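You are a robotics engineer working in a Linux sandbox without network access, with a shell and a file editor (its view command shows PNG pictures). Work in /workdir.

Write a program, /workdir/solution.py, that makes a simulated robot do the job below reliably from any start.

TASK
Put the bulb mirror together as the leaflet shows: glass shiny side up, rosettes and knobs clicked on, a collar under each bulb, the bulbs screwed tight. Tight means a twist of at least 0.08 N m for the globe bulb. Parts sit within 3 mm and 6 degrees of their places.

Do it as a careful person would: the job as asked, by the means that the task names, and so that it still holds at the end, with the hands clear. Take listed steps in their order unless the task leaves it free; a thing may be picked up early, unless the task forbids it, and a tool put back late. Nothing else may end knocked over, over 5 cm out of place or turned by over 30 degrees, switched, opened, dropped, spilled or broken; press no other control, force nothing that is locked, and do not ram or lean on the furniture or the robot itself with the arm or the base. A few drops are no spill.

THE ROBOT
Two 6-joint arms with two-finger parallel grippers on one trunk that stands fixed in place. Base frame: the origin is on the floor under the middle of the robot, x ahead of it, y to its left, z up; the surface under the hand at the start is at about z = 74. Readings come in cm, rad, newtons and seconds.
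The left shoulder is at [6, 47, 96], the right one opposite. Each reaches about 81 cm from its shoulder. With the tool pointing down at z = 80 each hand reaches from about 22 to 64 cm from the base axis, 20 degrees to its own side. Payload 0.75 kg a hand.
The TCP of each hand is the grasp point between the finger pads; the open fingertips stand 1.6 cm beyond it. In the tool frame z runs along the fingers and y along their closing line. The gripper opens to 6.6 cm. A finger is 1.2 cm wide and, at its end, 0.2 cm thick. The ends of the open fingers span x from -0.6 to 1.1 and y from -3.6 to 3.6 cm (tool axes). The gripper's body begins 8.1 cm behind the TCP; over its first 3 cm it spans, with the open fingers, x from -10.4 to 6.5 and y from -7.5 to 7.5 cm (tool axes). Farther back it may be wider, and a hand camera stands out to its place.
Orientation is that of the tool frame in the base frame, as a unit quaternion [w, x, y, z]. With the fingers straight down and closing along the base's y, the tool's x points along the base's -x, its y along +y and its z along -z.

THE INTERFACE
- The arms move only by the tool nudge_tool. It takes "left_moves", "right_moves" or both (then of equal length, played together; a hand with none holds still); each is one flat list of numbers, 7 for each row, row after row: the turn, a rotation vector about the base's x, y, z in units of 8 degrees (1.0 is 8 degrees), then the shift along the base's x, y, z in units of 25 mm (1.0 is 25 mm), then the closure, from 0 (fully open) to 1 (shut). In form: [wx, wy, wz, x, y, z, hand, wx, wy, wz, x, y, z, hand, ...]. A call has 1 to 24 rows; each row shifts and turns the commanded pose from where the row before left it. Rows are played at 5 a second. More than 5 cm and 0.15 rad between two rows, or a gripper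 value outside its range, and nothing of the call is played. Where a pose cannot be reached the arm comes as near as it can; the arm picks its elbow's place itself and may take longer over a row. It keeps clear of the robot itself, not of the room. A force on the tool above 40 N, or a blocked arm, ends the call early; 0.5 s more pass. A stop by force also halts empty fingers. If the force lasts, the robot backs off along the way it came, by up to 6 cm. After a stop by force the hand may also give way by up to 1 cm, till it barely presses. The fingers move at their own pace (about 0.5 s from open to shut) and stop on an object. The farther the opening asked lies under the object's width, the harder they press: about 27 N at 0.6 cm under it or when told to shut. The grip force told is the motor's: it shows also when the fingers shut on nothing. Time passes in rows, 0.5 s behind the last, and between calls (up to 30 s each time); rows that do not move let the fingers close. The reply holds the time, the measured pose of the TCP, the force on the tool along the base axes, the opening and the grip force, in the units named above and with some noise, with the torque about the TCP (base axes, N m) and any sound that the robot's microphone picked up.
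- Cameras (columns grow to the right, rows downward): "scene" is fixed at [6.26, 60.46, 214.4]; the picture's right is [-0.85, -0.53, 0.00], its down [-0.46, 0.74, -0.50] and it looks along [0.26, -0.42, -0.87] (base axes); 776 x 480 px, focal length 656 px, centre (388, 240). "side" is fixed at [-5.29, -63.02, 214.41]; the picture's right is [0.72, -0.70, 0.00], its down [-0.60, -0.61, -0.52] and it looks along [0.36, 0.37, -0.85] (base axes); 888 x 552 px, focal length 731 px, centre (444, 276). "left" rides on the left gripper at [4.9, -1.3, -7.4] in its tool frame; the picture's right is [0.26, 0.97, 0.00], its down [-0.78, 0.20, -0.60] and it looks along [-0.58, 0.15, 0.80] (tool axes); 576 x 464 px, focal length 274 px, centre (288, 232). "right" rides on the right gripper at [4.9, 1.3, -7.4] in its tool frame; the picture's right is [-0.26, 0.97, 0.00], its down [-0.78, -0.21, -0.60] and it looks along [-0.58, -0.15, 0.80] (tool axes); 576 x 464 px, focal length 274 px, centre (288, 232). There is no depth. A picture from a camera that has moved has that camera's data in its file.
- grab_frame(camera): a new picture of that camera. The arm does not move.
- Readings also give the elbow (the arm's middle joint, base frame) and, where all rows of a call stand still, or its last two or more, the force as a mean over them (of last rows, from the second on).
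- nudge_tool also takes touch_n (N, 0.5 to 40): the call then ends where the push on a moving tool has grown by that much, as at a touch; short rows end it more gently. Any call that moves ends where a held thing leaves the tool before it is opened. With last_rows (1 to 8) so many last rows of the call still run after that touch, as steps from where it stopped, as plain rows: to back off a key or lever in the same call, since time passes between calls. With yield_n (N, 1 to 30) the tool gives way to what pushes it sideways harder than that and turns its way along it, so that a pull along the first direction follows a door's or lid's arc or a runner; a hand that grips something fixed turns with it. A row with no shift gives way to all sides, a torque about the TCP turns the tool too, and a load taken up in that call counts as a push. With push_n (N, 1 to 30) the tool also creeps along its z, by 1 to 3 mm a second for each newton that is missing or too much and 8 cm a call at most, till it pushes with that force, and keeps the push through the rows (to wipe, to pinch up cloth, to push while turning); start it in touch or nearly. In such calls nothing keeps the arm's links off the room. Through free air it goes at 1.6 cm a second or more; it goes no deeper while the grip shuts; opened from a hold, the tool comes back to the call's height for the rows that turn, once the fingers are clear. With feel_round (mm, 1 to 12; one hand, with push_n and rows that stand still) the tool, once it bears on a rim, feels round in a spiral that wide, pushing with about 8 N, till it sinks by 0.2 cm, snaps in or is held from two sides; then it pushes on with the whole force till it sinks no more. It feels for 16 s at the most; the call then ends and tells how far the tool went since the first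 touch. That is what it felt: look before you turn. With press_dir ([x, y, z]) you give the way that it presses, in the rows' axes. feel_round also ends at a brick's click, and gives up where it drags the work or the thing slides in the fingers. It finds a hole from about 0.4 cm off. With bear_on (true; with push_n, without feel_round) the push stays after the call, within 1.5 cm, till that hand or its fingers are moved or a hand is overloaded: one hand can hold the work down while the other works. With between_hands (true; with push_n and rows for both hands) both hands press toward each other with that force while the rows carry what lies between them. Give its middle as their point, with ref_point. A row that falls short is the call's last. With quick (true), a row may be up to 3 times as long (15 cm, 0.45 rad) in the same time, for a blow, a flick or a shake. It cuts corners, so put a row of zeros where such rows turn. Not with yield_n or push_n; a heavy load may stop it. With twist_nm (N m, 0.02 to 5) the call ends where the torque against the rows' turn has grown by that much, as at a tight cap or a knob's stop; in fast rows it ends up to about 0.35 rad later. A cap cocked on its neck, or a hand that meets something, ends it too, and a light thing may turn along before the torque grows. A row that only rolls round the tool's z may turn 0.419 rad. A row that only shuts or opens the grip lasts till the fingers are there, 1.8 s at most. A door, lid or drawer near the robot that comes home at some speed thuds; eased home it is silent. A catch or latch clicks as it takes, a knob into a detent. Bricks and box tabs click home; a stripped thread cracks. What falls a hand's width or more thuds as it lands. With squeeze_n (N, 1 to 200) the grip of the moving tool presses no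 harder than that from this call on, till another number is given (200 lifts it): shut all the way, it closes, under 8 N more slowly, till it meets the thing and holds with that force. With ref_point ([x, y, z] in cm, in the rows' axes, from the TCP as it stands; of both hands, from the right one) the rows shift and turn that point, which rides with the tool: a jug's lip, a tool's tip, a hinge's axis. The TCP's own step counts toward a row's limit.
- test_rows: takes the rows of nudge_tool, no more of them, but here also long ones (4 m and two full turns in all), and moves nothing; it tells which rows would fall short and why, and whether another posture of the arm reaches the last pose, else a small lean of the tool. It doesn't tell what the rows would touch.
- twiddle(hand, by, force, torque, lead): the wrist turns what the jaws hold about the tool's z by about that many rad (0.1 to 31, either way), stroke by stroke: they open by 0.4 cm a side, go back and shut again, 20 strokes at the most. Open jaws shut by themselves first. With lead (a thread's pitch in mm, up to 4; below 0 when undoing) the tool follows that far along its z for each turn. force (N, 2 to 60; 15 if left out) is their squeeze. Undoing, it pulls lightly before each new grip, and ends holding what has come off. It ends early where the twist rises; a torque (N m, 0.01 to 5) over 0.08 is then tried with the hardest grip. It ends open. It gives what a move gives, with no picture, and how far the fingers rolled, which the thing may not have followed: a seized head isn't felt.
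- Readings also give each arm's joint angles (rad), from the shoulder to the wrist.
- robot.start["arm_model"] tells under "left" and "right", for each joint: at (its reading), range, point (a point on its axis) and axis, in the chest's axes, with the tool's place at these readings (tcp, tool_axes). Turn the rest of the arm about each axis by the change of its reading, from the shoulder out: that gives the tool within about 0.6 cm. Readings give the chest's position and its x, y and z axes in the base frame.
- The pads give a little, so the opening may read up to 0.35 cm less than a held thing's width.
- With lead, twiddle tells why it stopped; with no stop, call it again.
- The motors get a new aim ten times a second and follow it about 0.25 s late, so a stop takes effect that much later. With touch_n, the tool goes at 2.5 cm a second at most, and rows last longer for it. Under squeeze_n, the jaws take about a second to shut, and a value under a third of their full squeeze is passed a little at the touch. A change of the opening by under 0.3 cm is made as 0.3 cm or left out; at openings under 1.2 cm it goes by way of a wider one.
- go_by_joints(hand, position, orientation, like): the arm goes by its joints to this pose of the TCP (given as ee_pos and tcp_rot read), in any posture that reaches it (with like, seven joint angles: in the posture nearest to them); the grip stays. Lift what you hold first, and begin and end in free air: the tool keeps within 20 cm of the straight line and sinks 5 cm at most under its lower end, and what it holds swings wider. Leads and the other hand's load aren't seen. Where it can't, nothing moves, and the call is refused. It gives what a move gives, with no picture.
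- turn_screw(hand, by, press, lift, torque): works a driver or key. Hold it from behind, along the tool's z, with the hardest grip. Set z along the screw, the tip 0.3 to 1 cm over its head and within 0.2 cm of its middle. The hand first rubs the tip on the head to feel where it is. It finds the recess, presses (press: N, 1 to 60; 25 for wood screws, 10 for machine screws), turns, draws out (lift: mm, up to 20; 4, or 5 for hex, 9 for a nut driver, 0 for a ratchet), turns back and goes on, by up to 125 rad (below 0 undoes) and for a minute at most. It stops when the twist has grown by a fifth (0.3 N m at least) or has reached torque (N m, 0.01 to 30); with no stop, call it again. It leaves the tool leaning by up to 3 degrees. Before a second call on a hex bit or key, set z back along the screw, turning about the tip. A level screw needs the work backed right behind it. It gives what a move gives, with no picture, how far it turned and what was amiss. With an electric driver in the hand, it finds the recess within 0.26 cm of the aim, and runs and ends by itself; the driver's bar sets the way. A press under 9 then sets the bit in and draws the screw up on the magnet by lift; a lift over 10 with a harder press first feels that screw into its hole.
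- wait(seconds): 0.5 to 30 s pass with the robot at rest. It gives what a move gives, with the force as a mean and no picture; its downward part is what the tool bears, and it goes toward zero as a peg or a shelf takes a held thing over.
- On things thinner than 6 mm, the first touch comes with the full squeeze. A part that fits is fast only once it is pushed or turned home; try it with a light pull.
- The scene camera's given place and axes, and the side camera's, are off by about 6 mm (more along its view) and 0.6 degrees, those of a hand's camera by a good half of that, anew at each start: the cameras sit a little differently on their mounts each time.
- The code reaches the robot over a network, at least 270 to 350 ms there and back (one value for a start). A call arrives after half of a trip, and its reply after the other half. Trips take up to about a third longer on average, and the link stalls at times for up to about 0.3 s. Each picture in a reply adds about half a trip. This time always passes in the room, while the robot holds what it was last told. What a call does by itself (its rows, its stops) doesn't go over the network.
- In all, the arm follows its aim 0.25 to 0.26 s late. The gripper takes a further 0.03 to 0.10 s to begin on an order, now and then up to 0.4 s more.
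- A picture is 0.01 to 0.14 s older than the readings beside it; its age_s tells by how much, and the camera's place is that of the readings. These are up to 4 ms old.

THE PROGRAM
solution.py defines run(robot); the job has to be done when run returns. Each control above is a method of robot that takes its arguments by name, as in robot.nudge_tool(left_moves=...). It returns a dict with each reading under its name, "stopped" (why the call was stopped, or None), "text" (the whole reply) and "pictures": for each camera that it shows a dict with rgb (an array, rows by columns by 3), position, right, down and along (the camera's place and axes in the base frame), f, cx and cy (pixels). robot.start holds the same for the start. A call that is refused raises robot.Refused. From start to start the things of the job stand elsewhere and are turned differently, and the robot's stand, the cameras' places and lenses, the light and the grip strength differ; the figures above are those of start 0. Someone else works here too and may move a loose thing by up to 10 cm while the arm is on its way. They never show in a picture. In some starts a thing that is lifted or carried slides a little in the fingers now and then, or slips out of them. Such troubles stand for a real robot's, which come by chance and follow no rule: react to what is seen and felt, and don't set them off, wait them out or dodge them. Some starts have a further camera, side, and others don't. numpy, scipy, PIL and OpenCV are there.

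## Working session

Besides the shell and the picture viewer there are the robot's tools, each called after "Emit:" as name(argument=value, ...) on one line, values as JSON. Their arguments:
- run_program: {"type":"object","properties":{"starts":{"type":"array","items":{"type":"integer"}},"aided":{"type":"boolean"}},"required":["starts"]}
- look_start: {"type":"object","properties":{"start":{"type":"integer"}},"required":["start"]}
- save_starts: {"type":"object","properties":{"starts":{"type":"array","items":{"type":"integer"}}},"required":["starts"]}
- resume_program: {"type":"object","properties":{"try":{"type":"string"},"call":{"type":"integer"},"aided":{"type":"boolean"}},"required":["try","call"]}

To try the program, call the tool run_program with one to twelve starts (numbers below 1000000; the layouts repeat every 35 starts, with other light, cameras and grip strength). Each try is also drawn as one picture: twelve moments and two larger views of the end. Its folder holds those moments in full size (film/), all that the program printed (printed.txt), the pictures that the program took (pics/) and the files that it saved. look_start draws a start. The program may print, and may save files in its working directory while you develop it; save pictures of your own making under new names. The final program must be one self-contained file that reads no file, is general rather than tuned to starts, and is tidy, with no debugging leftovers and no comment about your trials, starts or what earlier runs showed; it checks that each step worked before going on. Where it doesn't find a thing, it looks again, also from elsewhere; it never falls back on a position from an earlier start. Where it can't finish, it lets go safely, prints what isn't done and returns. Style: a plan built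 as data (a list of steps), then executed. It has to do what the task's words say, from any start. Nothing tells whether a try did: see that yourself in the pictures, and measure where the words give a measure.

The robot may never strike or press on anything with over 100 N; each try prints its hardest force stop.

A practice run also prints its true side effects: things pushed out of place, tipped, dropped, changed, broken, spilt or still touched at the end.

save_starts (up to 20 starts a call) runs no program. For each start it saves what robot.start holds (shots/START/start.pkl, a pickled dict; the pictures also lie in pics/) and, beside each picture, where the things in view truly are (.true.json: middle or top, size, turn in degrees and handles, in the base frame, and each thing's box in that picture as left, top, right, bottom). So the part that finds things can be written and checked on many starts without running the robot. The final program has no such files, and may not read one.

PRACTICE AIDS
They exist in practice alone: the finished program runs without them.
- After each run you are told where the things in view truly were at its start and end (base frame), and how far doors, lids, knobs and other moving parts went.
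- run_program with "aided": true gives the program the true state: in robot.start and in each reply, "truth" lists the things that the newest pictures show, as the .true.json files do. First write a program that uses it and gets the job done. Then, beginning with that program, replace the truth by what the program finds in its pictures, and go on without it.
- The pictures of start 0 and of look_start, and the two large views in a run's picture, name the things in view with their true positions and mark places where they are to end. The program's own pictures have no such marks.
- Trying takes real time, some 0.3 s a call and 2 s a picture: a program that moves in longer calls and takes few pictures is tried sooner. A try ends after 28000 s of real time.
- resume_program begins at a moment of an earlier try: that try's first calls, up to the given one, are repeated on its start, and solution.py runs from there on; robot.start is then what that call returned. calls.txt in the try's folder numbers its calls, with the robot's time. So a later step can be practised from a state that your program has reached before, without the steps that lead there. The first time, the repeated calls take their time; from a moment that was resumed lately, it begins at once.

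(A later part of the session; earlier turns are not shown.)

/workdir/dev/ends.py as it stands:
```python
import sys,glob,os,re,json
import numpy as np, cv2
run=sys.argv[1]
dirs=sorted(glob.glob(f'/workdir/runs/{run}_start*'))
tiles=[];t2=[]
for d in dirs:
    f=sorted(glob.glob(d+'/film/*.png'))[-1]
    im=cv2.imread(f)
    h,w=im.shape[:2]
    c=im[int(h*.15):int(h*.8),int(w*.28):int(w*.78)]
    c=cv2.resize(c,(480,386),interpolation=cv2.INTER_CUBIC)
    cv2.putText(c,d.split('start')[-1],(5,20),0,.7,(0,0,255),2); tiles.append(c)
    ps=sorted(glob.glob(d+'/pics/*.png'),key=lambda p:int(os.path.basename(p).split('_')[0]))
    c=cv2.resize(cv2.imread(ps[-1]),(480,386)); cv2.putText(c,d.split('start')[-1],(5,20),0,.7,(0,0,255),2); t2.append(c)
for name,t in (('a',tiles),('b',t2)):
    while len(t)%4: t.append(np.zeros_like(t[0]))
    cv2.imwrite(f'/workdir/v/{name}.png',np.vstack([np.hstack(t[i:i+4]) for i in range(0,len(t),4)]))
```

View /workdir/v/a.png

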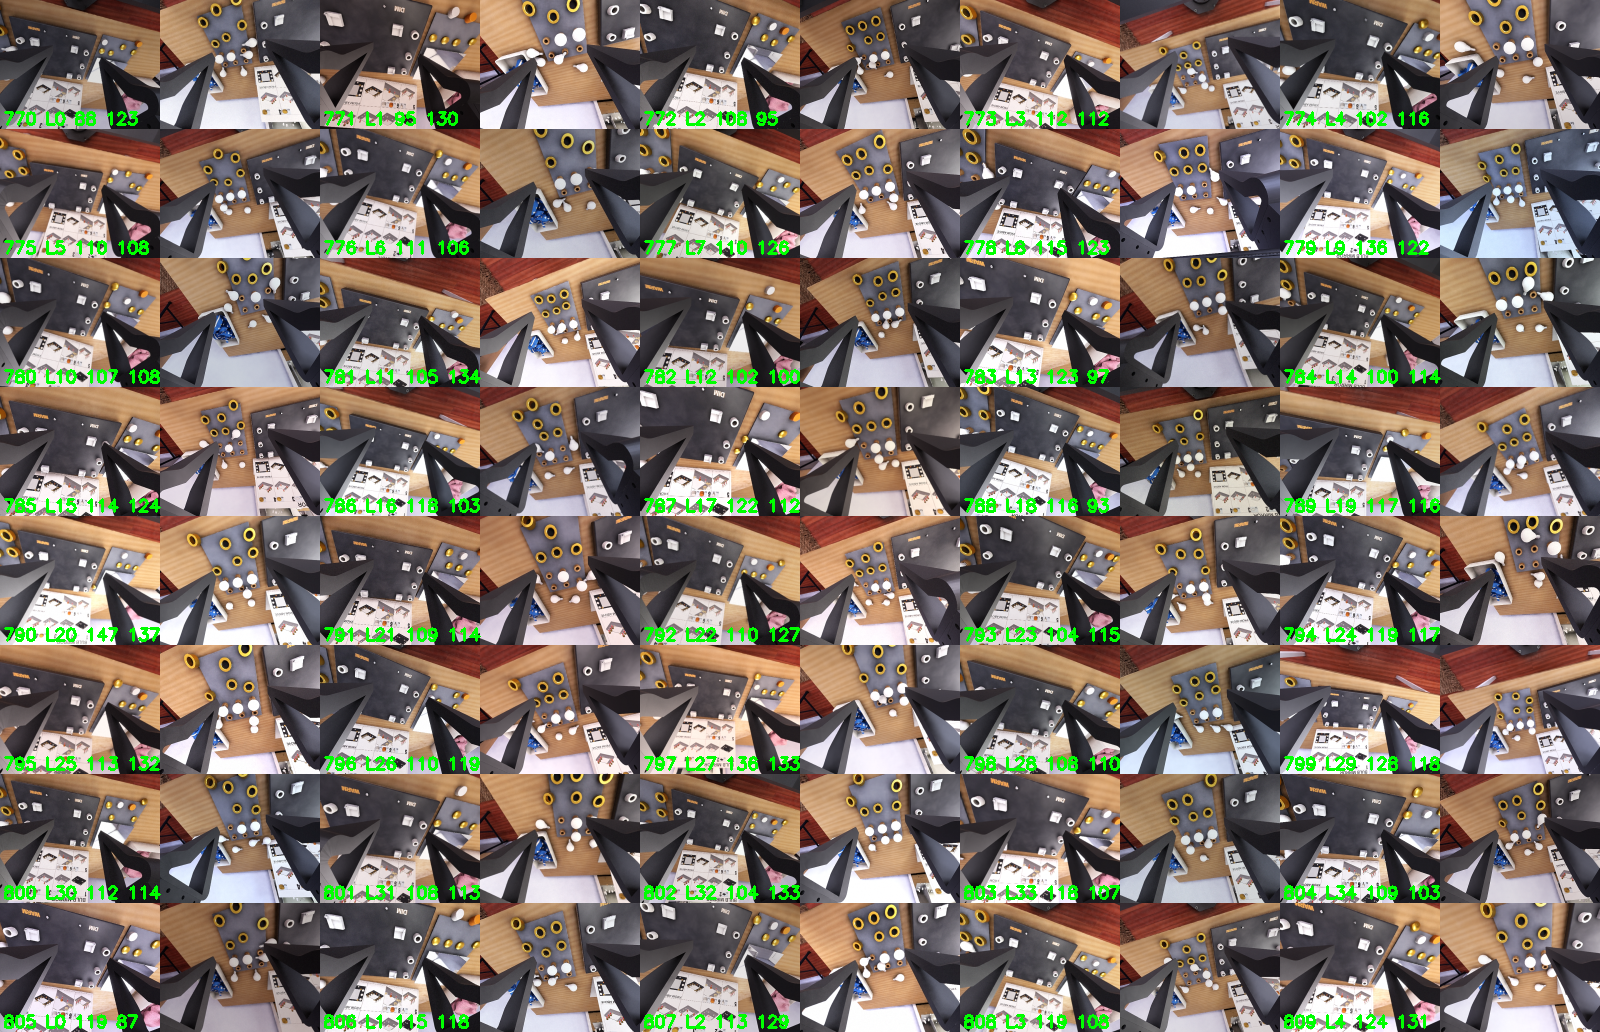

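Emit:
run_program(starts=[770,771,773,779,781,788,790,794,797,798,799,800])

```text
start 770: the program ran to its end; ended at 2465 s after 1116 calls; force stops 0; side effects: none; picture: runs/055_start770/film.png
truly, at the start (base frame, cm): bulb mirror frame middle [45.3, -5.1, 76.8], turned -90.0 degrees; square looking glass middle [51.3, 26.0, 76.8], turned -91.0 degrees; bulb collar middle [37.4, -28.8, 75.9], turned -65.0 degrees; bulb collar middle [40.8, -37.5, 75.9], turned -90.0 degrees; bulb collar middle [42.6, -44.1, 75.9], turned -21.0 degrees; bulb collar middle [28.5, -28.8, 75.6], turned 130.0 degrees; bulb collar middle [29.6, -37.5, 75.9], turned 6.0 degrees; bulb collar middle [32.3, -45.0, 75.9], turned 160.0 degrees; globe bulb middle [52.6, -30.1, 76.5], turned -165.0 degrees; globe bulb middle [64.8, -34.4, 75.7], turned -179.0 degrees; globe bulb middle [62.7, -48.1, 76.0], turned 160.0 degrees; globe bulb middle [46.4, -27.2, 76.2], turned -97.0 degrees; globe bulb middle [49.8, -37.5, 78.6], turned -90.0 degrees; globe bulb middle [49.8, -44.1, 78.6], turned -90.0 degrees; corner rosette middle [35.3, 35.7, 75.5], turned -165.0 degrees; corner rosette middle [33.7, 28.3, 75.5], turned -169.0 degrees
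truly, at the end (base frame, cm): bulb mirror frame middle [45.3, -5.1, 76.8], turned -90.0 degrees; square looking glass middle [47.8, -5.2, 78.6], turned -90.0 degrees; bulb collar middle [56.3, 9.7, 78.3], turned -15.0 degrees; bulb collar middle [56.3, -19.9, 78.3], turned 10.0 degrees; bulb collar middle [47.9, 9.6, 78.3], turned 60.0 degrees; bulb collar middle [39.3, -19.9, 78.3], turned -180.0 degrees; bulb collar middle [39.2, 9.7, 78.3], turned 146.0 degrees; bulb collar middle [47.8, -19.9, 78.3], turned -170.0 degrees; globe bulb middle [39.3, 9.7, 81.3], turned 123.0 degrees; globe bulb middle [47.8, -19.9, 81.3], turned 152.0 degrees; globe bulb middle [47.8, 9.7, 81.3], turned -72.0 degrees; globe bulb middle [39.3, -19.9, 81.3], turned 149.0 degrees; globe bulb middle [56.3, 9.7, 81.3], turned -21.0 degrees; globe bulb middle [56.3, -19.9, 81.3], turned -30.0 degrees; corner rosette middle [37.7, -15.2, 79.5], turned -115.0 degrees; corner rosette middle [37.7, 5.0, 79.5], turned 110.0 degrees
The mirror is put together.

start 771: the program ran to its end; ended at 2353 s after 1049 calls; force stops 0; side effects: none; picture: runs/055_start771/film.png
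truly, at the start (base frame, cm): bulb mirror frame middle [43.0, -4.7, 76.8], turned -89.0 degrees; square looking glass middle [50.5, 26.3, 76.8], turned -90.0 degrees; bulb collar middle [40.8, -30.9, 75.9], turned -90.0 degrees; bulb collar middle [42.3, -38.3, 75.9], turned 90.0 degrees; bulb collar middle [37.9, -45.6, 75.9], turned -157.0 degrees; bulb collar middle [33.8, -30.9, 75.9], turned -90.0 degrees; bulb collar middle [33.8, -37.5, 75.9], turned -90.0 degrees; bulb collar middle [29.1, -44.8, 75.8], turned 43.0 degrees; globe bulb middle [67.2, -32.0, 75.7], turned -107.0 degrees; globe bulb middle [58.5, -40.1, 77.2], turned -54.0 degrees; globe bulb middle [58.0, -51.6, 75.7], turned -134.0 degrees; globe bulb middle [49.8, -30.9, 78.6], turned -90.0 degrees; globe bulb middle [49.8, -37.5, 78.6], turned -90.0 degrees; globe bulb middle [54.0, -51.5, 75.7], turned -163.0 degrees; corner rosette middle [35.9, 35.7, 75.5], turned -66.0 degrees; corner rosette middle [37.4, 28.9, 75.5], turned -90.0 degrees
truly, at the end (base frame, cm): bulb mirror frame middle [42.9, -4.7, 76.8], turned -89.0 degrees; square looking glass middle [45.5, -4.7, 78.6], turned -89.0 degrees; bulb collar middle [54.3, -19.2, 78.3], turned -90.0 degrees; bulb collar middle [53.6, 10.3, 78.3], turned 159.0 degrees; bulb collar middle [45.1, 10.2, 78.3], turned 179.0 degrees; bulb collar middle [45.8, -19.4, 78.3], turned -79.0 degrees; bulb collar middle [36.6, 10.0, 78.3], turned 129.0 degrees; bulb collar middle [37.3, -19.7, 78.3], turned 90.0 degrees; globe bulb middle [45.1, 10.2, 81.3], turned -103.0 degrees; globe bulb middle [36.6, 10.0, 81.3], turned -108.0 degrees; globe bulb middle [45.8, -19.4, 81.3], turned 136.0 degrees; globe bulb middle [54.3, -19.2, 81.3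], turned -160.0 degrees; globe bulb middle [53.6, 10.3, 81.3], turned 148.0 degrees; globe bulb middle [37.3, -19.6, 81.3], turned -30.0 degrees; corner rosette middle [35.6, -15.0, 79.5], turned -25.0 degrees; corner rosette middle [35.1, 5.2, 79.5], turned -170.0 degrees
The mirror is put together.

start 773: the program ran to its end; ended at 2878 s after 1278 calls; force stops 0; side effects: none; picture: runs/055_start773/film.png
truly, at the start (base frame, cm): bulb mirror frame middle [47.6, 8.6, 76.8], turned -91.0 degrees; square looking glass middle [56.9, 41.7, 76.8], turned -90.0 degrees; bulb collar middle [45.8, -15.9, 75.9], turned -90.0 degrees; bulb collar middle [45.8, -22.5, 75.9], turned -90.0 degrees; bulb collar middle [45.8, -29.1, 75.9], turned -90.0 degrees; bulb collar middle [35.2, -14.0, 75.9], turned 41.0 degrees; bulb collar middle [38.8, -22.5, 75.9], turned -90.0 degrees; bulb collar middle [33.7, -32.0, 75.6], turned 130.0 degrees; globe bulb middle [61.8, -15.9, 78.6], turned -90.0 degrees; globe bulb middle [72.1, -12.9, 75.7], turned -22.0 degrees; globe bulb middle [66.4, -34.9, 75.7], turned -61.0 degrees; globe bulb middle [54.8, -15.9, 78.6], turned -90.0 degrees; globe bulb middle [51.2, -21.0, 76.5], turned 116.0 degrees; globe bulb middle [44.2, -34.4, 75.7], turned 122.0 degrees; corner rosette middle [43.8, 49.7, 75.5], turned -90.0 degrees; corner rosette middle [43.8, 44.4, 75.5], turned -90.0 degrees
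truly, at the end (base frame, cm): bulb mirror frame middle [47.3, 8.4, 76.8], turned -92.0 degrees; square looking glass middle [49.9, 8.2, 78.6], turned -92.0 degrees; bulb collar middle [57.7, -6.8, 78.3], turned -46.0 degrees; bulb collar middle [41.9, 23.4, 78.3], turned -103.0 degrees; bulb collar middle [49.2, -6.5, 78.3], turned -91.0 degrees; bulb collar middle [58.9, 22.8, 78.3], turned 41.0 degrees; bulb collar middle [50.4, 23.0, 78.3], turned -92.0 degrees; bulb collar middle [40.8, -6.1, 78.3], turned 78.0 degrees; globe bulb middle [57.7, -6.8, 81.3], turned -91.0 degrees; globe bulb middle [40.7, -6.1, 81.3], turned -126.0 degrees; globe bulb middle [41.9, 23.4, 81.3], turned -126.0 degrees; globe bulb middle [58.9, 22.7, 81.3], turned -1.0 degrees; globe bulb middle [50.4, 23.1, 81.3], turned -77.0 degrees; globe bulb middle [49.2, -6.5, 81.3], turned -3.0 degrees; corner rosette middle [59.5, -2.2, 79.5], turned -22.0 degrees; corner rosette middle [40.1, 18.8, 79.5], turned -122.0 degrees
set the bulb at (-6.0, -14.8): no bulb is within reach
The mirror is put together.

start 779: the program ran to its end; ended at 2529 s after 1118 calls; force stops 0; side effects: none; picture: runs/055_start779/film.png
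truly, at the start (base frame, cm): bulb mirror frame middle [42.6, 4.0, 76.8], turned -89.0 degrees; square looking glass middle [51.0, 36.6, 76.8], turned -91.0 degrees; bulb collar middle [40.8, -20.9, 75.9], turned -90.0 degrees; bulb collar middle [40.8, -27.5, 75.9], turned -90.0 degrees; bulb collar middle [42.4, -38.3, 75.7], turned 115.0 degrees; bulb collar middle [31.0, -18.6, 75.9], turned 19.0 degrees; bulb collar middle [33.8, -27.5, 75.9], turned -90.0 degrees; bulb collar middle [35.1, -37.3, 75.9], turned -103.0 degrees; globe bulb middle [64.2, -22.0, 75.7], turned -169.0 degrees; globe bulb middle [56.8, -27.5, 78.6], turned -90.0 degrees; globe bulb middle [59.6, -39.4, 75.7], turned 162.0 degrees; globe bulb middle [49.8, -20.9, 78.6], turned -90.0 degrees; globe bulb middle [49.8, -27.5, 78.6], turned -90.0 degrees; globe bulb middle [49.8, -34.1, 78.6], turned -90.0 degrees; corner rosette middle [38.0, 44.8, 75.5], turned -91.0 degrees; corner rosette middle [37.9, 39.5, 75.5], turned -91.0 degrees
truly, at the end (base frame, cm): bulb mirror frame middle [42.6, 4.0, 76.8], turned -89.0 degrees; square looking glass middle [45.1, 4.1, 78.6], turned -89.0 degrees; bulb collar middle [53.9, -10.5, 78.3], turned -39.0 degrees; bulb collar middle [53.2, 19.1, 78.3], turned -50.0 degrees; bulb collar middle [36.2, 18.6, 78.3], turned 174.0 degrees; bulb collar middle [44.6, 18.8, 78.3], turned 37.0 degrees; bulb collar middle [45.4, -10.7, 78.3], turned -80.0 degrees; bulb collar middle [36.9, -10.9, 78.3], turned -53.0 degrees; globe bulb middle [36.2, 18.6, 81.3], turned -139.0 degrees; globe bulb middle [53.9, -10.5, 81.3], turned -180.0 degrees; globe bulb middle [36.9, -10.9, 81.3], turned -134.0 degrees; globe bulb middle [53.2, 19.1, 81.3],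 turned -21.0 degrees; globe bulb middle [44.7, 18.9, 81.3], turned 10.0 degrees; globe bulb middle [45.4, -10.7, 81.3], turned -91.0 degrees; corner rosette middle [55.4, -5.8, 79.5], turned -21.0 degrees; corner rosette middle [34.7, 13.9, 79.5], turned -102.0 degrees
set the rosette at (12.6, -10.1): the fingers did not close on the rosette
The mirror is put together.

start 781: the program ran to its end; ended at 2913 s after 1271 calls; force stops 0; side effects: none; picture: runs/055_start781/film.png
truly, at the start (base frame, cm): bulb mirror frame middle [55.0, 4.3, 76.8], turned -90.0 degrees; square looking glass middle [60.5, 36.3, 76.8], turned -90.0 degrees; bulb collar middle [48.7, -22.4, 75.9], turned 91.0 degrees; bulb collar middle [50.0, -28.1, 75.9], turned -88.0 degrees; bulb collar middle [50.3, -34.7, 75.9], turned -88.0 degrees; bulb collar middle [42.8, -21.8, 75.9], turned -88.0 degrees; bulb collar middle [43.0, -28.4, 75.9], turned -88.0 degrees; bulb collar middle [41.8, -34.4, 75.9], turned 6.0 degrees; globe bulb middle [64.3, -31.5, 77.1], turned 129.0 degrees; globe bulb middle [73.5, -20.9, 75.7], turned 162.0 degrees; globe bulb middle [77.2, -31.8, 75.7], turned -44.0 degrees; globe bulb middle [58.8, -21.2, 78.6], turned -88.0 degrees; globe bulb middle [59.0, -27.8, 78.6], turned -88.0 degrees; globe bulb middle [59.3, -34.4, 78.6], turned -88.0 degrees; corner rosette middle [46.1, 44.8, 75.5], turned -9.0 degrees; corner rosette middle [47.4, 38.9, 75.5], turned -90.0 degrees
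truly, at the end (base frame, cm): bulb mirror frame middle [53.2, 3.7, 76.8], turned -94.0 degrees; square looking glass middle [55.7, 3.5, 78.6], turned -94.0 degrees; bulb collar middle [63.3, -11.8, 78.3], turned 141.0 degrees; bulb collar middle [56.7, 18.2, 78.3], turned 10.0 degrees; bulb collar middle [54.7, -11.3, 78.3], turned -29.0 degrees; bulb collar middle [48.2, 18.8, 78.3], turned -31.0 degrees; bulb collar middle [46.3, -10.7, 78.3], turned -46.0 degrees; bulb collar middle [65.1, 17.7, 78.3], turned 56.0 degrees; globe bulb middle [54.8, -11.3, 81.3], turned 169.0 degrees; globe bulb middle [46.3, -10.7, 81.3], turned 41.0 degrees; globe bulb middle [48.1, 18.8, 81.3], turned -105.0 degrees; globe bulb middle [63.2, -11.8, 81.3], turned -29.0 degrees; globe bulb middle [56.6, 18.3, 81.3], turned -119.0 degrees; globe bulb middle [65.1, 17.8, 81.3], turned -58.0 degrees; corner rosette middle [66.4, 12.9, 79.5], turned 93.0 degrees; corner rosette middle [45.0, -5.9, 79.5], turned 149.0 degrees
set the rosette at (12.6, 10.1): the fingers did not close on the rosette
The mirror is put together.

start 788: the program ran to its end; ended at 2319 s after 991 calls; force stops 0; side effects: none; picture: runs/055_start788/film.png
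truly, at the start (base frame, cm): bulb mirror frame middle [41.0, 15.4, 76.8], turned -89.0 degrees; square looking glass middle [50.1, 46.6, 76.8], turned -88.0 degrees; bulb collar middle [38.9, -7.7, 75.9], turned 70.0 degrees; bulb collar middle [40.4, -16.5, 75.9], turned -88.0 degrees; bulb collar middle [40.6, -23.1, 75.9], turned -88.0 degrees; bulb collar middle [28.9, -7.1, 75.7], turned -72.0 degrees; bulb collar middle [33.4, -16.7, 75.9], turned -88.0 degrees; bulb collar middle [31.9, -27.8, 75.7], turned 29.0 degrees; globe bulb middle [69.8, -14.1, 75.7], turned -20.0 degrees; globe bulb middle [56.4, -16.1, 78.6], turned -88.0 degrees; globe bulb middle [65.3, -26.1, 75.7], turned -149.0 degrees; globe bulb middle [49.2, -9.7, 78.6], turned -88.0 degrees; globe bulb middle [49.4, -16.3, 78.6], turned -88.0 degrees; globe bulb middle [49.5, -22.9, 78.6], turned -88.0 degrees; corner rosette middle [36.7, 54.1, 75.5], turned -88.0 degrees; corner rosette middle [36.9, 48.8, 75.5], turned -88.0 degrees
truly, at the end (base frame, cm): bulb mirror frame middle [40.9, 15.4, 76.8], turned -89.0 degrees; square looking glass middle [43.5, 15.5, 78.6], turned -89.0 degrees; bulb collar middle [52.2, 0.7, 78.3], turned 91.0 degrees; bulb collar middle [43.7, 0.6, 78.3], turned -49.0 degrees; bulb collar middle [34.8, 30.2, 78.3], turned -70.0 degrees; bulb collar middle [51.8, 30.4, 78.3], turned -31.0 degrees; bulb collar middle [43.2, 30.3, 78.3], turned -152.0 degrees; bulb collar middle [35.2, 0.6, 78.3], turned 141.0 degrees; globe bulb middle [35.1, 0.6, 81.3], turned -159.0 degrees; globe bulb middle [43.2, 30.3, 81.3], turned 71.0 degrees; globe bulb middle [34.7, 30.2, 81.3], turned -137.0 degrees; globe bulb middle [51.7, 30.4, 81.3], turned -169.0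 degrees; globe bulb middle [52.1, 0.8, 81.3], turned -54.0 degrees; globe bulb middle [43.6, 0.7, 81.3], turned -175.0 degrees; corner rosette middle [53.4, 25.7, 79.5], turned -68.0 degrees; corner rosette middle [33.2, 25.4, 79.5], turned -113.0 degrees
The mirror is put together.

start 790: the program ran to its end; ended at 2295 s after 1046 calls; force stops 0; side effects: none; picture: runs/055_start790/film.png
truly, at the start (base frame, cm): bulb mirror frame middle [45.0, 4.3, 76.8], turned -90.0 degrees; square looking glass middle [50.5, 36.3, 76.8], turned -90.0 degrees; bulb collar middle [39.9, -18.1, 75.9], turned 135.0 degrees; bulb collar middle [41.5, -25.2, 75.9], turned 117.0 degrees; bulb collar middle [43.4, -35.6, 75.9], turned -118.0 degrees; bulb collar middle [33.4, -18.2, 75.9], turned -94.0 degrees; bulb collar middle [33.8, -27.5, 75.9], turned -90.0 degrees; bulb collar middle [29.4, -38.6, 75.6], turned 36.0 degrees; globe bulb middle [70.3, -39.0, 75.7], turned 1.0 degrees; globe bulb middle [71.5, -25.0, 75.7], turned -13.0 degrees; globe bulb middle [57.9, -24.9, 78.6], turned -99.0 degrees; globe bulb middle [49.8, -20.9, 78.6], turned -90.0 degrees; globe bulb middle [49.8, -27.5, 78.6], turned -90.0 degrees; globe bulb middle [49.8, -34.1, 78.6], turned -90.0 degrees; corner rosette middle [37.4, 44.2, 75.5], turned -90.0 degrees; corner rosette middle [37.4, 38.9, 75.5], turned -90.0 degrees
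truly, at the end (base frame, cm): bulb mirror frame middle [44.8, 4.2, 76.8], turned -90.0 degrees; square looking glass middle [47.4, 4.1, 78.6], turned -90.0 degrees; bulb collar middle [56.0, 18.9, 78.3], turned 164.0 degrees; bulb collar middle [55.6, -10.6, 78.3], turned 180.0 degrees; bulb collar middle [47.3, -10.5, 78.3], turned -98.0 degrees; bulb collar middle [47.5, 19.0, 78.3], turned -54.0 degrees; bulb collar middle [39.0, 19.1, 78.3], turned -130.0 degrees; bulb collar middle [38.8, -10.5, 78.3], turned 101.0 degrees; globe bulb middle [38.7, -10.5, 81.3], turned -164.0 degrees; globe bulb middle [39.0, 19.1, 81.3], turned -92.0 degrees; globe bulb middle [56.0, 18.9, 81.3], turned -119.0 degrees; globe bulb middle [55.7, -10.7, 81.3], turned -20.0 degrees; globe bulb middle [47.5, 19.0, 81.3], turned -138.0 degrees; globe bulb middle [47.2, -10.6, 81.3], turned -31.0 degrees; corner rosette middle [37.4, 14.4, 79.5], turned -141.0 degrees; corner rosette middle [57.3, -6.0, 79.5], turned -150.0 degrees
The mirror is put together.

start 794: the program ran to its end; ended at 2787 s after 1202 calls; force stops 0; side effects: none; picture: runs/055_start794/film.png
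truly, at the start (base frame, cm): bulb mirror frame middle [43.5, 4.8, 76.8], turned -88.0 degrees; square looking glass middle [50.5, 36.3, 76.8], turned -90.0 degrees; bulb collar middle [43.6, -19.6, 75.9], turned 111.0 degrees; bulb collar middle [40.8, -27.5, 75.9], turned -90.0 degrees; bulb collar middle [40.8, -34.1, 75.9], turned -90.0 degrees; bulb collar middle [37.6, -19.4, 75.9], turned 93.0 degrees; bulb collar middle [33.8, -27.5, 75.9], turned -90.0 degrees; bulb collar middle [28.6, -33.9, 75.7], turned -153.0 degrees; globe bulb middle [69.7, -26.9, 75.7], turned -26.0 degrees; globe bulb middle [58.1, -15.4, 75.7], turned 91.0 degrees; globe bulb middle [63.4, -27.0, 75.7], turned -1.0 degrees; globe bulb middle [49.8, -20.9, 78.6], turned -90.0 degrees; globe bulb middle [44.8, -28.4, 76.5], turned 162.0 degrees; globe bulb middle [51.9, -43.1, 75.7], turned -98.0 degrees; corner rosette middle [29.9, 38.4, 75.5], turned -153.0 degrees; corner rosette middle [38.9, 45.6, 75.5], turned 114.0 degrees
truly, at the end (base frame, cm): bulb mirror frame middle [43.4, 4.9, 76.8], turned -88.0 degrees; square looking glass middle [46.0, 5.1, 78.6], turned -88.0 degrees; bulb collar middle [54.9, -9.6, 78.3], turned 150.0 degrees; bulb collar middle [37.0, 19.5, 78.3], turned -12.0 degrees; bulb collar middle [45.5, 19.7, 78.3], turned -52.0 degrees; bulb collar middle [54.0, 20.0, 78.3], turned 124.0 degrees; bulb collar middle [46.4, -9.9, 78.3], turned -80.0 degrees; bulb collar middle [37.9, -10.0, 78.3], turned -135.0 degrees; globe bulb middle [37.9, -10.1, 81.3], turned 152.0 degrees; globe bulb middle [37.0, 19.5, 81.3], turned 27.0 degrees; globe bulb middle [46.4, -9.8, 81.3], turned -76.0 degrees; globe bulb middle [54.0, 20.0, 81.3], turned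 -10.0 degrees; globe bulb middle [54.9, -9.6, 81.3], turned -29.0 degrees; globe bulb middle [45.5, 19.8, 81.3], turned -93.0 degrees; corner rosette middle [36.2, -5.4, 79.5], turned 67.0 degrees; corner rosette middle [56.3, -4.8, 79.5], turned 164.0 degrees
set the bulb at (-6.0, -14.8): no bulb is within reach
The mirror is put together.

start 797: the program ran to its end; ended at 2485 s after 1085 calls; force stops 0; side effects: none; picture: runs/055_start797/film.png
truly, at the start (base frame, cm): bulb mirror frame middle [47.0, 4.5, 76.8], turned -88.0 degrees; square looking glass middle [50.7, 37.9, 76.8], turned -87.0 degrees; bulb collar middle [42.7, -19.5, 75.9], turned 17.0 degrees; bulb collar middle [39.9, -28.4, 75.9], turned 123.0 degrees; bulb collar middle [41.2, -36.8, 75.9], turned 51.0 degrees; bulb collar middle [32.0, -21.3, 75.9], turned -42.0 degrees; bulb collar middle [33.8, -27.5, 75.9], turned -90.0 degrees; bulb collar middle [29.4, -38.3, 75.6], turned 145.0 degrees; globe bulb middle [56.8, -20.9, 78.6], turned -90.0 degrees; globe bulb middle [67.5, -27.6, 75.7], turned 24.0 degrees; globe bulb middle [55.7, -31.2, 76.5], turned -61.0 degrees; globe bulb middle [49.8, -20.9, 78.6], turned -90.0 degrees; globe bulb middle [49.8, -27.5, 78.6], turned -90.0 degrees; globe bulb middle [49.8, -34.1, 78.6], turned -90.0 degrees; corner rosette middle [37.2, 45.2, 75.5], turned -87.0 degrees; corner rosette middle [37.5, 39.9, 75.5], turned -87.0 degrees
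truly, at the end (base frame, cm): bulb mirror frame middle [47.0, 4.5, 76.8], turned -88.0 degrees; square looking glass middle [49.5, 4.6, 78.6], turned -89.0 degrees; bulb collar middle [57.5, 19.6, 78.3], turned 48.0 degrees; bulb collar middle [58.4, -10.0, 78.3], turned -157.0 degrees; bulb collar middle [49.0, 19.4, 78.3], turned 50.0 degrees; bulb collar middle [49.9, -10.2, 78.3], turned -78.0 degrees; bulb collar middle [40.6, 19.0, 78.3], turned -149.0 degrees; bulb collar middle [41.4, -10.5, 78.3], turned -133.0 degrees; globe bulb middle [58.4, -10.0, 81.3], turned -130.0 degrees; globe bulb middle [41.4, -10.5, 81.3], turned 152.0 degrees; globe bulb middle [40.5, 19.1, 81.3], turned 177.0 degrees; globe bulb middle [57.5, 19.6, 81.3], turned 29.0 degrees; globe bulb middle [49.0, 19.3, 81.3], turned 8.0 degrees; globe bulb middle [49.9, -10.3, 81.3], turned -89.0 degrees; corner rosette middle [39.7, -5.8, 79.5], turned 132.0 degrees; corner rosette middle [39.1, 14.3, 79.5], turned -127.0 degrees
The mirror is put together.

start 798: the program ran to its end; ended at 2563 s after 1154 calls; force stops 0; side effects: none; picture: runs/055_start798/film.png
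truly, at the start (base frame, cm): bulb mirror frame middle [51.6, 0.2, 76.8], turned -88.0 degrees; square looking glass middle [54.6, 31.4, 76.8], turned -92.0 degrees; bulb collar middle [44.7, -24.5, 75.9], turned -157.0 degrees; bulb collar middle [45.8, -32.5, 75.9], turned -90.0 degrees; bulb collar middle [47.3, -41.3, 75.9], turned 91.0 degrees; bulb collar middle [38.8, -25.9, 75.9], turned -90.0 degrees; bulb collar middle [38.8, -32.5, 75.9], turned -90.0 degrees; bulb collar middle [39.9, -41.6, 75.9], turned -65.0 degrees; globe bulb middle [71.5, -21.8, 75.7], turned 161.0 degrees; globe bulb middle [70.8, -29.2, 75.7], turned -130.0 degrees; globe bulb middle [68.4, -39.9, 75.7], turned -111.0 degrees; globe bulb middle [54.8, -25.9, 78.6], turned -90.0 degrees; globe bulb middle [54.8, -32.5, 78.6], turned -90.0 degrees; globe bulb middle [55.2, -49.4, 75.7], turned -160.0 degrees; corner rosette middle [37.7, 40.4, 75.5], turned 175.0 degrees; corner rosette middle [42.4, 39.9, 75.5], turned -98.0 degrees
truly, at the end (base frame, cm): bulb mirror frame middle [51.5, 0.2, 76.8], turned -89.0 degrees; square looking glass middle [54.1, 0.2, 78.6], turned -89.0 degrees; bulb collar middle [62.2, 15.2, 78.3], turned -128.0 degrees; bulb collar middle [54.4, -14.5, 78.3], turned -80.0 degrees; bulb collar middle [62.8, -14.3, 78.3], turned 172.0 degrees; bulb collar middle [53.7, 15.0, 78.3], turned -50.0 degrees; bulb collar middle [45.2, 14.8, 78.3], turned -121.0 degrees; bulb collar middle [45.9, -14.7, 78.3], turned -3.0 degrees; globe bulb middle [45.9, -14.7, 81.3], turned 171.0 degrees; globe bulb middle [54.4, -14.5, 81.3], turned -147.0 degrees; globe bulb middle [53.7, 15.1, 81.3], turned -102.0 degrees; globe bulb middle [62.9, -14.3, 81.3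], turned -120.0 degrees; globe bulb middle [62.1, 15.3, 81.3], turned 170.0 degrees; globe bulb middle [45.2, 14.9, 81.3], turned 83.0 degrees; corner rosette middle [44.2, -10.1, 79.5], turned 13.0 degrees; corner rosette middle [64.3, -9.6, 79.5], turned 179.0 degrees
set the collar at (11.0, -14.8): the collar is no longer where it was
The mirror is put together.

start 799: the program ran to its end; ended at 3749 s after 1558 calls; force stops 0; side effects: none; picture: runs/055_start799/film.png
truly, at the start (base frame, cm): bulb mirror frame middle [54.9, 9.9, 76.8], turned -86.0 degrees; square looking glass middle [60.8, 41.7, 76.8], turned -91.0 degrees; bulb collar middle [52.4, -14.8, 75.9], turned 130.0 degrees; bulb collar middle [50.8, -22.5, 75.9], turned -90.0 degrees; bulb collar middle [52.7, -33.5, 75.6], turned 134.0 degrees; bulb collar middle [45.8, -13.9, 75.9], turned -99.0 degrees; bulb collar middle [41.6, -20.7, 75.9], turned -161.0 degrees; bulb collar middle [39.9, -30.1, 75.9], turned 41.0 degrees; globe bulb middle [66.8, -15.9, 78.6], turned -90.0 degrees; globe bulb middle [68.9, -35.2, 75.7], turned 4.0 degrees; globe bulb middle [77.1, -29.9, 75.7], turned -73.0 degrees; globe bulb middle [59.8, -15.9, 78.6], turned -90.0 degrees; globe bulb middle [59.8, -22.5, 78.6], turned -90.0 degrees; globe bulb middle [59.8, -29.1, 78.6], turned -90.0 degrees; corner rosette middle [47.8, 49.8, 75.5], turned -91.0 degrees; corner rosette middle [47.7, 44.5, 75.5], turned -91.0 degrees
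truly, at the end (base frame, cm): bulb mirror frame middle [51.8, 7.7, 76.8], turned -97.0 degrees; square looking glass middle [54.2, 7.4, 78.6], turned -97.0 degrees; bulb collar middle [52.6, -7.3, 78.3], turned 130.0 degrees; bulb collar middle [47.5, 23.0, 78.3], turned -109.0 degrees; bulb collar middle [44.1, -6.2, 78.3], turned -167.0 degrees; bulb collar middle [64.5, 21.1, 78.3], turned -70.0 degrees; bulb collar middle [56.0, 22.0, 78.3], turned -163.0 degrees; bulb collar middle [61.0, -8.2, 78.3], turned -120.0 degrees; globe bulb middle [47.5, 23.1, 81.3], turned -70.0 degrees; globe bulb middle [52.5, -7.3, 81.3], turned -152.0 degrees; globe bulb middle [83.8, -34.5, 75.7], turned 117.0 degrees; globe bulb middle [56.0, 22.1, 81.3], turned -40.0 degrees; globe bulb middle [61.0, -8.3, 81.3], turned -134.0 degrees; globe bulb middle [64.4, 21.1, 81.3], turned -28.0 degrees; corner rosette middle [43.1, -1.5, 79.5], turned 160.0 degrees; corner rosette middle [63.1, -3.8, 79.5], turned -131.0 degrees
set the bulb at (-6.0, 14.8): no bulb is within reach
set the bulb at (-6.0, -14.8): no bulb is within reach
set the bulb at (-6.0, -14.8): no bulb is within reach
set the bulb at (-6.0, -14.8): no bulb is within reach
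set the bulb at (-6.0, -14.8): no bulb is within reach
set the bulb at (-6.0, -14.8): no bulb is within reach
set the bulb at (-6.0, -14.8): no bulb is within reach
set the bulb at (-6.0, -14.8): no bulb is within reach
set the bulb at (-6.0, -14.8): no bulb is within reach
Not done: set the bulb at (-6.0, -14.8); screw tight the bulb at (-6.0, -14.8); set the white knob at (-12.0, 4.5); click on the white knob at (-12.0, 4.5); set the orange knob at (-12.0, -4.5); click on the orange knob at (-12.0, -4.5)

start 800: the program ran to its end; ended at 2566 s after 1128 calls; force stops 0; side effects: none; picture: runs/055_start800/film.png
truly, at the start (base frame, cm): bulb mirror frame middle [45.2, 4.9, 76.8], turned -90.0 degrees; square looking glass middle [50.5, 36.3, 76.8], turned -90.0 degrees; bulb collar middle [43.5, -19.2, 75.9], turned -94.0 degrees; bulb collar middle [40.8, -27.5, 75.9], turned -90.0 degrees; bulb collar middle [35.9, -19.7, 75.9], turned 70.0 degrees; bulb collar middle [28.9, -21.6, 75.8], turned 75.0 degrees; bulb collar middle [32.1, -28.5, 75.9], turned -119.0 degrees; bulb collar middle [28.8, -34.7, 75.7], turned 177.0 degrees; globe bulb middle [65.0, -16.4, 75.7], turned 48.0 degrees; globe bulb middle [63.8, -22.9, 75.7], turned 92.0 degrees; globe bulb middle [68.1, -35.6, 75.7], turned 64.0 degrees; globe bulb middle [49.8, -20.9, 78.6], turned -90.0 degrees; globe bulb middle [49.8, -27.5, 78.6], turned -90.0 degrees; globe bulb middle [57.0, -41.7, 75.7], turned 158.0 degrees; corner rosette middle [37.4, 44.2, 75.5], turned -90.0 degrees; corner rosette middle [28.9, 44.3, 75.3], turned 111.0 degrees
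truly, at the end (base frame, cm): bulb mirror frame middle [45.0, 4.8, 76.8], turned -91.0 degrees; square looking glass middle [47.6, 4.8, 78.6], turned -91.0 degrees; bulb collar middle [56.2, 19.5, 78.3], turned -45.0 degrees; bulb collar middle [47.7, 19.6, 78.3], turned 19.0 degrees; bulb collar middle [55.9, -10.1, 78.3], turned -1.0 degrees; bulb collar middle [39.3, 19.7, 78.3], turned -168.0 degrees; bulb collar middle [47.4, -10.0, 78.3], turned -109.0 degrees; bulb collar middle [38.8, -10.0, 78.3], turned -126.0 degrees; globe bulb middle [39.3, 19.7, 81.3], turned 3.0 degrees; globe bulb middle [47.8, 19.6, 81.3], turned -48.0 degrees; globe bulb middle [47.3, -10.0, 81.3], turned 116.0 degrees; globe bulb middle [56.3, 19.4, 81.3], turned -58.0 degrees; globe bulb middle [55.8, -10.2, 81.3], turned -21.0 degrees; globe bulb middle [38.8, -9.9, 81.3], turned -55.0 degrees; corner rosette middle [37.6, 15.0, 79.5], turned -132.0 degrees; corner rosette middle [37.3, -5.2, 79.5], turned -157.0 degrees
The mirror is put together.
```

```bash
cd /workdir; python3 dev/ends.py 055; ls runs/055_start799 | head; cat runs/055_start799/printed.txt | tail -50; cmp solution.py dev/final_v3.py && echo same
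```

```text
calls.txt
film
film.png
pics
printed.txt
solution.py
set the bulb at (-6.0, 14.8): no bulb is within reach
set the bulb at (-6.0, -14.8): no bulb is within reach
set the bulb at (-6.0, -14.8): no bulb is within reach
set the bulb at (-6.0, -14.8): no bulb is within reach
set the bulb at (-6.0, -14.8): no bulb is within reach
set the bulb at (-6.0, -14.8): no bulb is within reach
set the bulb at (-6.0, -14.8): no bulb is within reach
set the bulb at (-6.0, -14.8): no bulb is within reach
set the bulb at (-6.0, -14.8): no bulb is within reach
Not done: set the bulb at (-6.0, -14.8); screw tight the bulb at (-6.0, -14.8); set the white knob at (-12.0, 4.5); click on the white knob at (-12.0, 4.5); set the orange knob at (-12.0, -4.5); click on the orange knob at (-12.0, -4.5)
same
```

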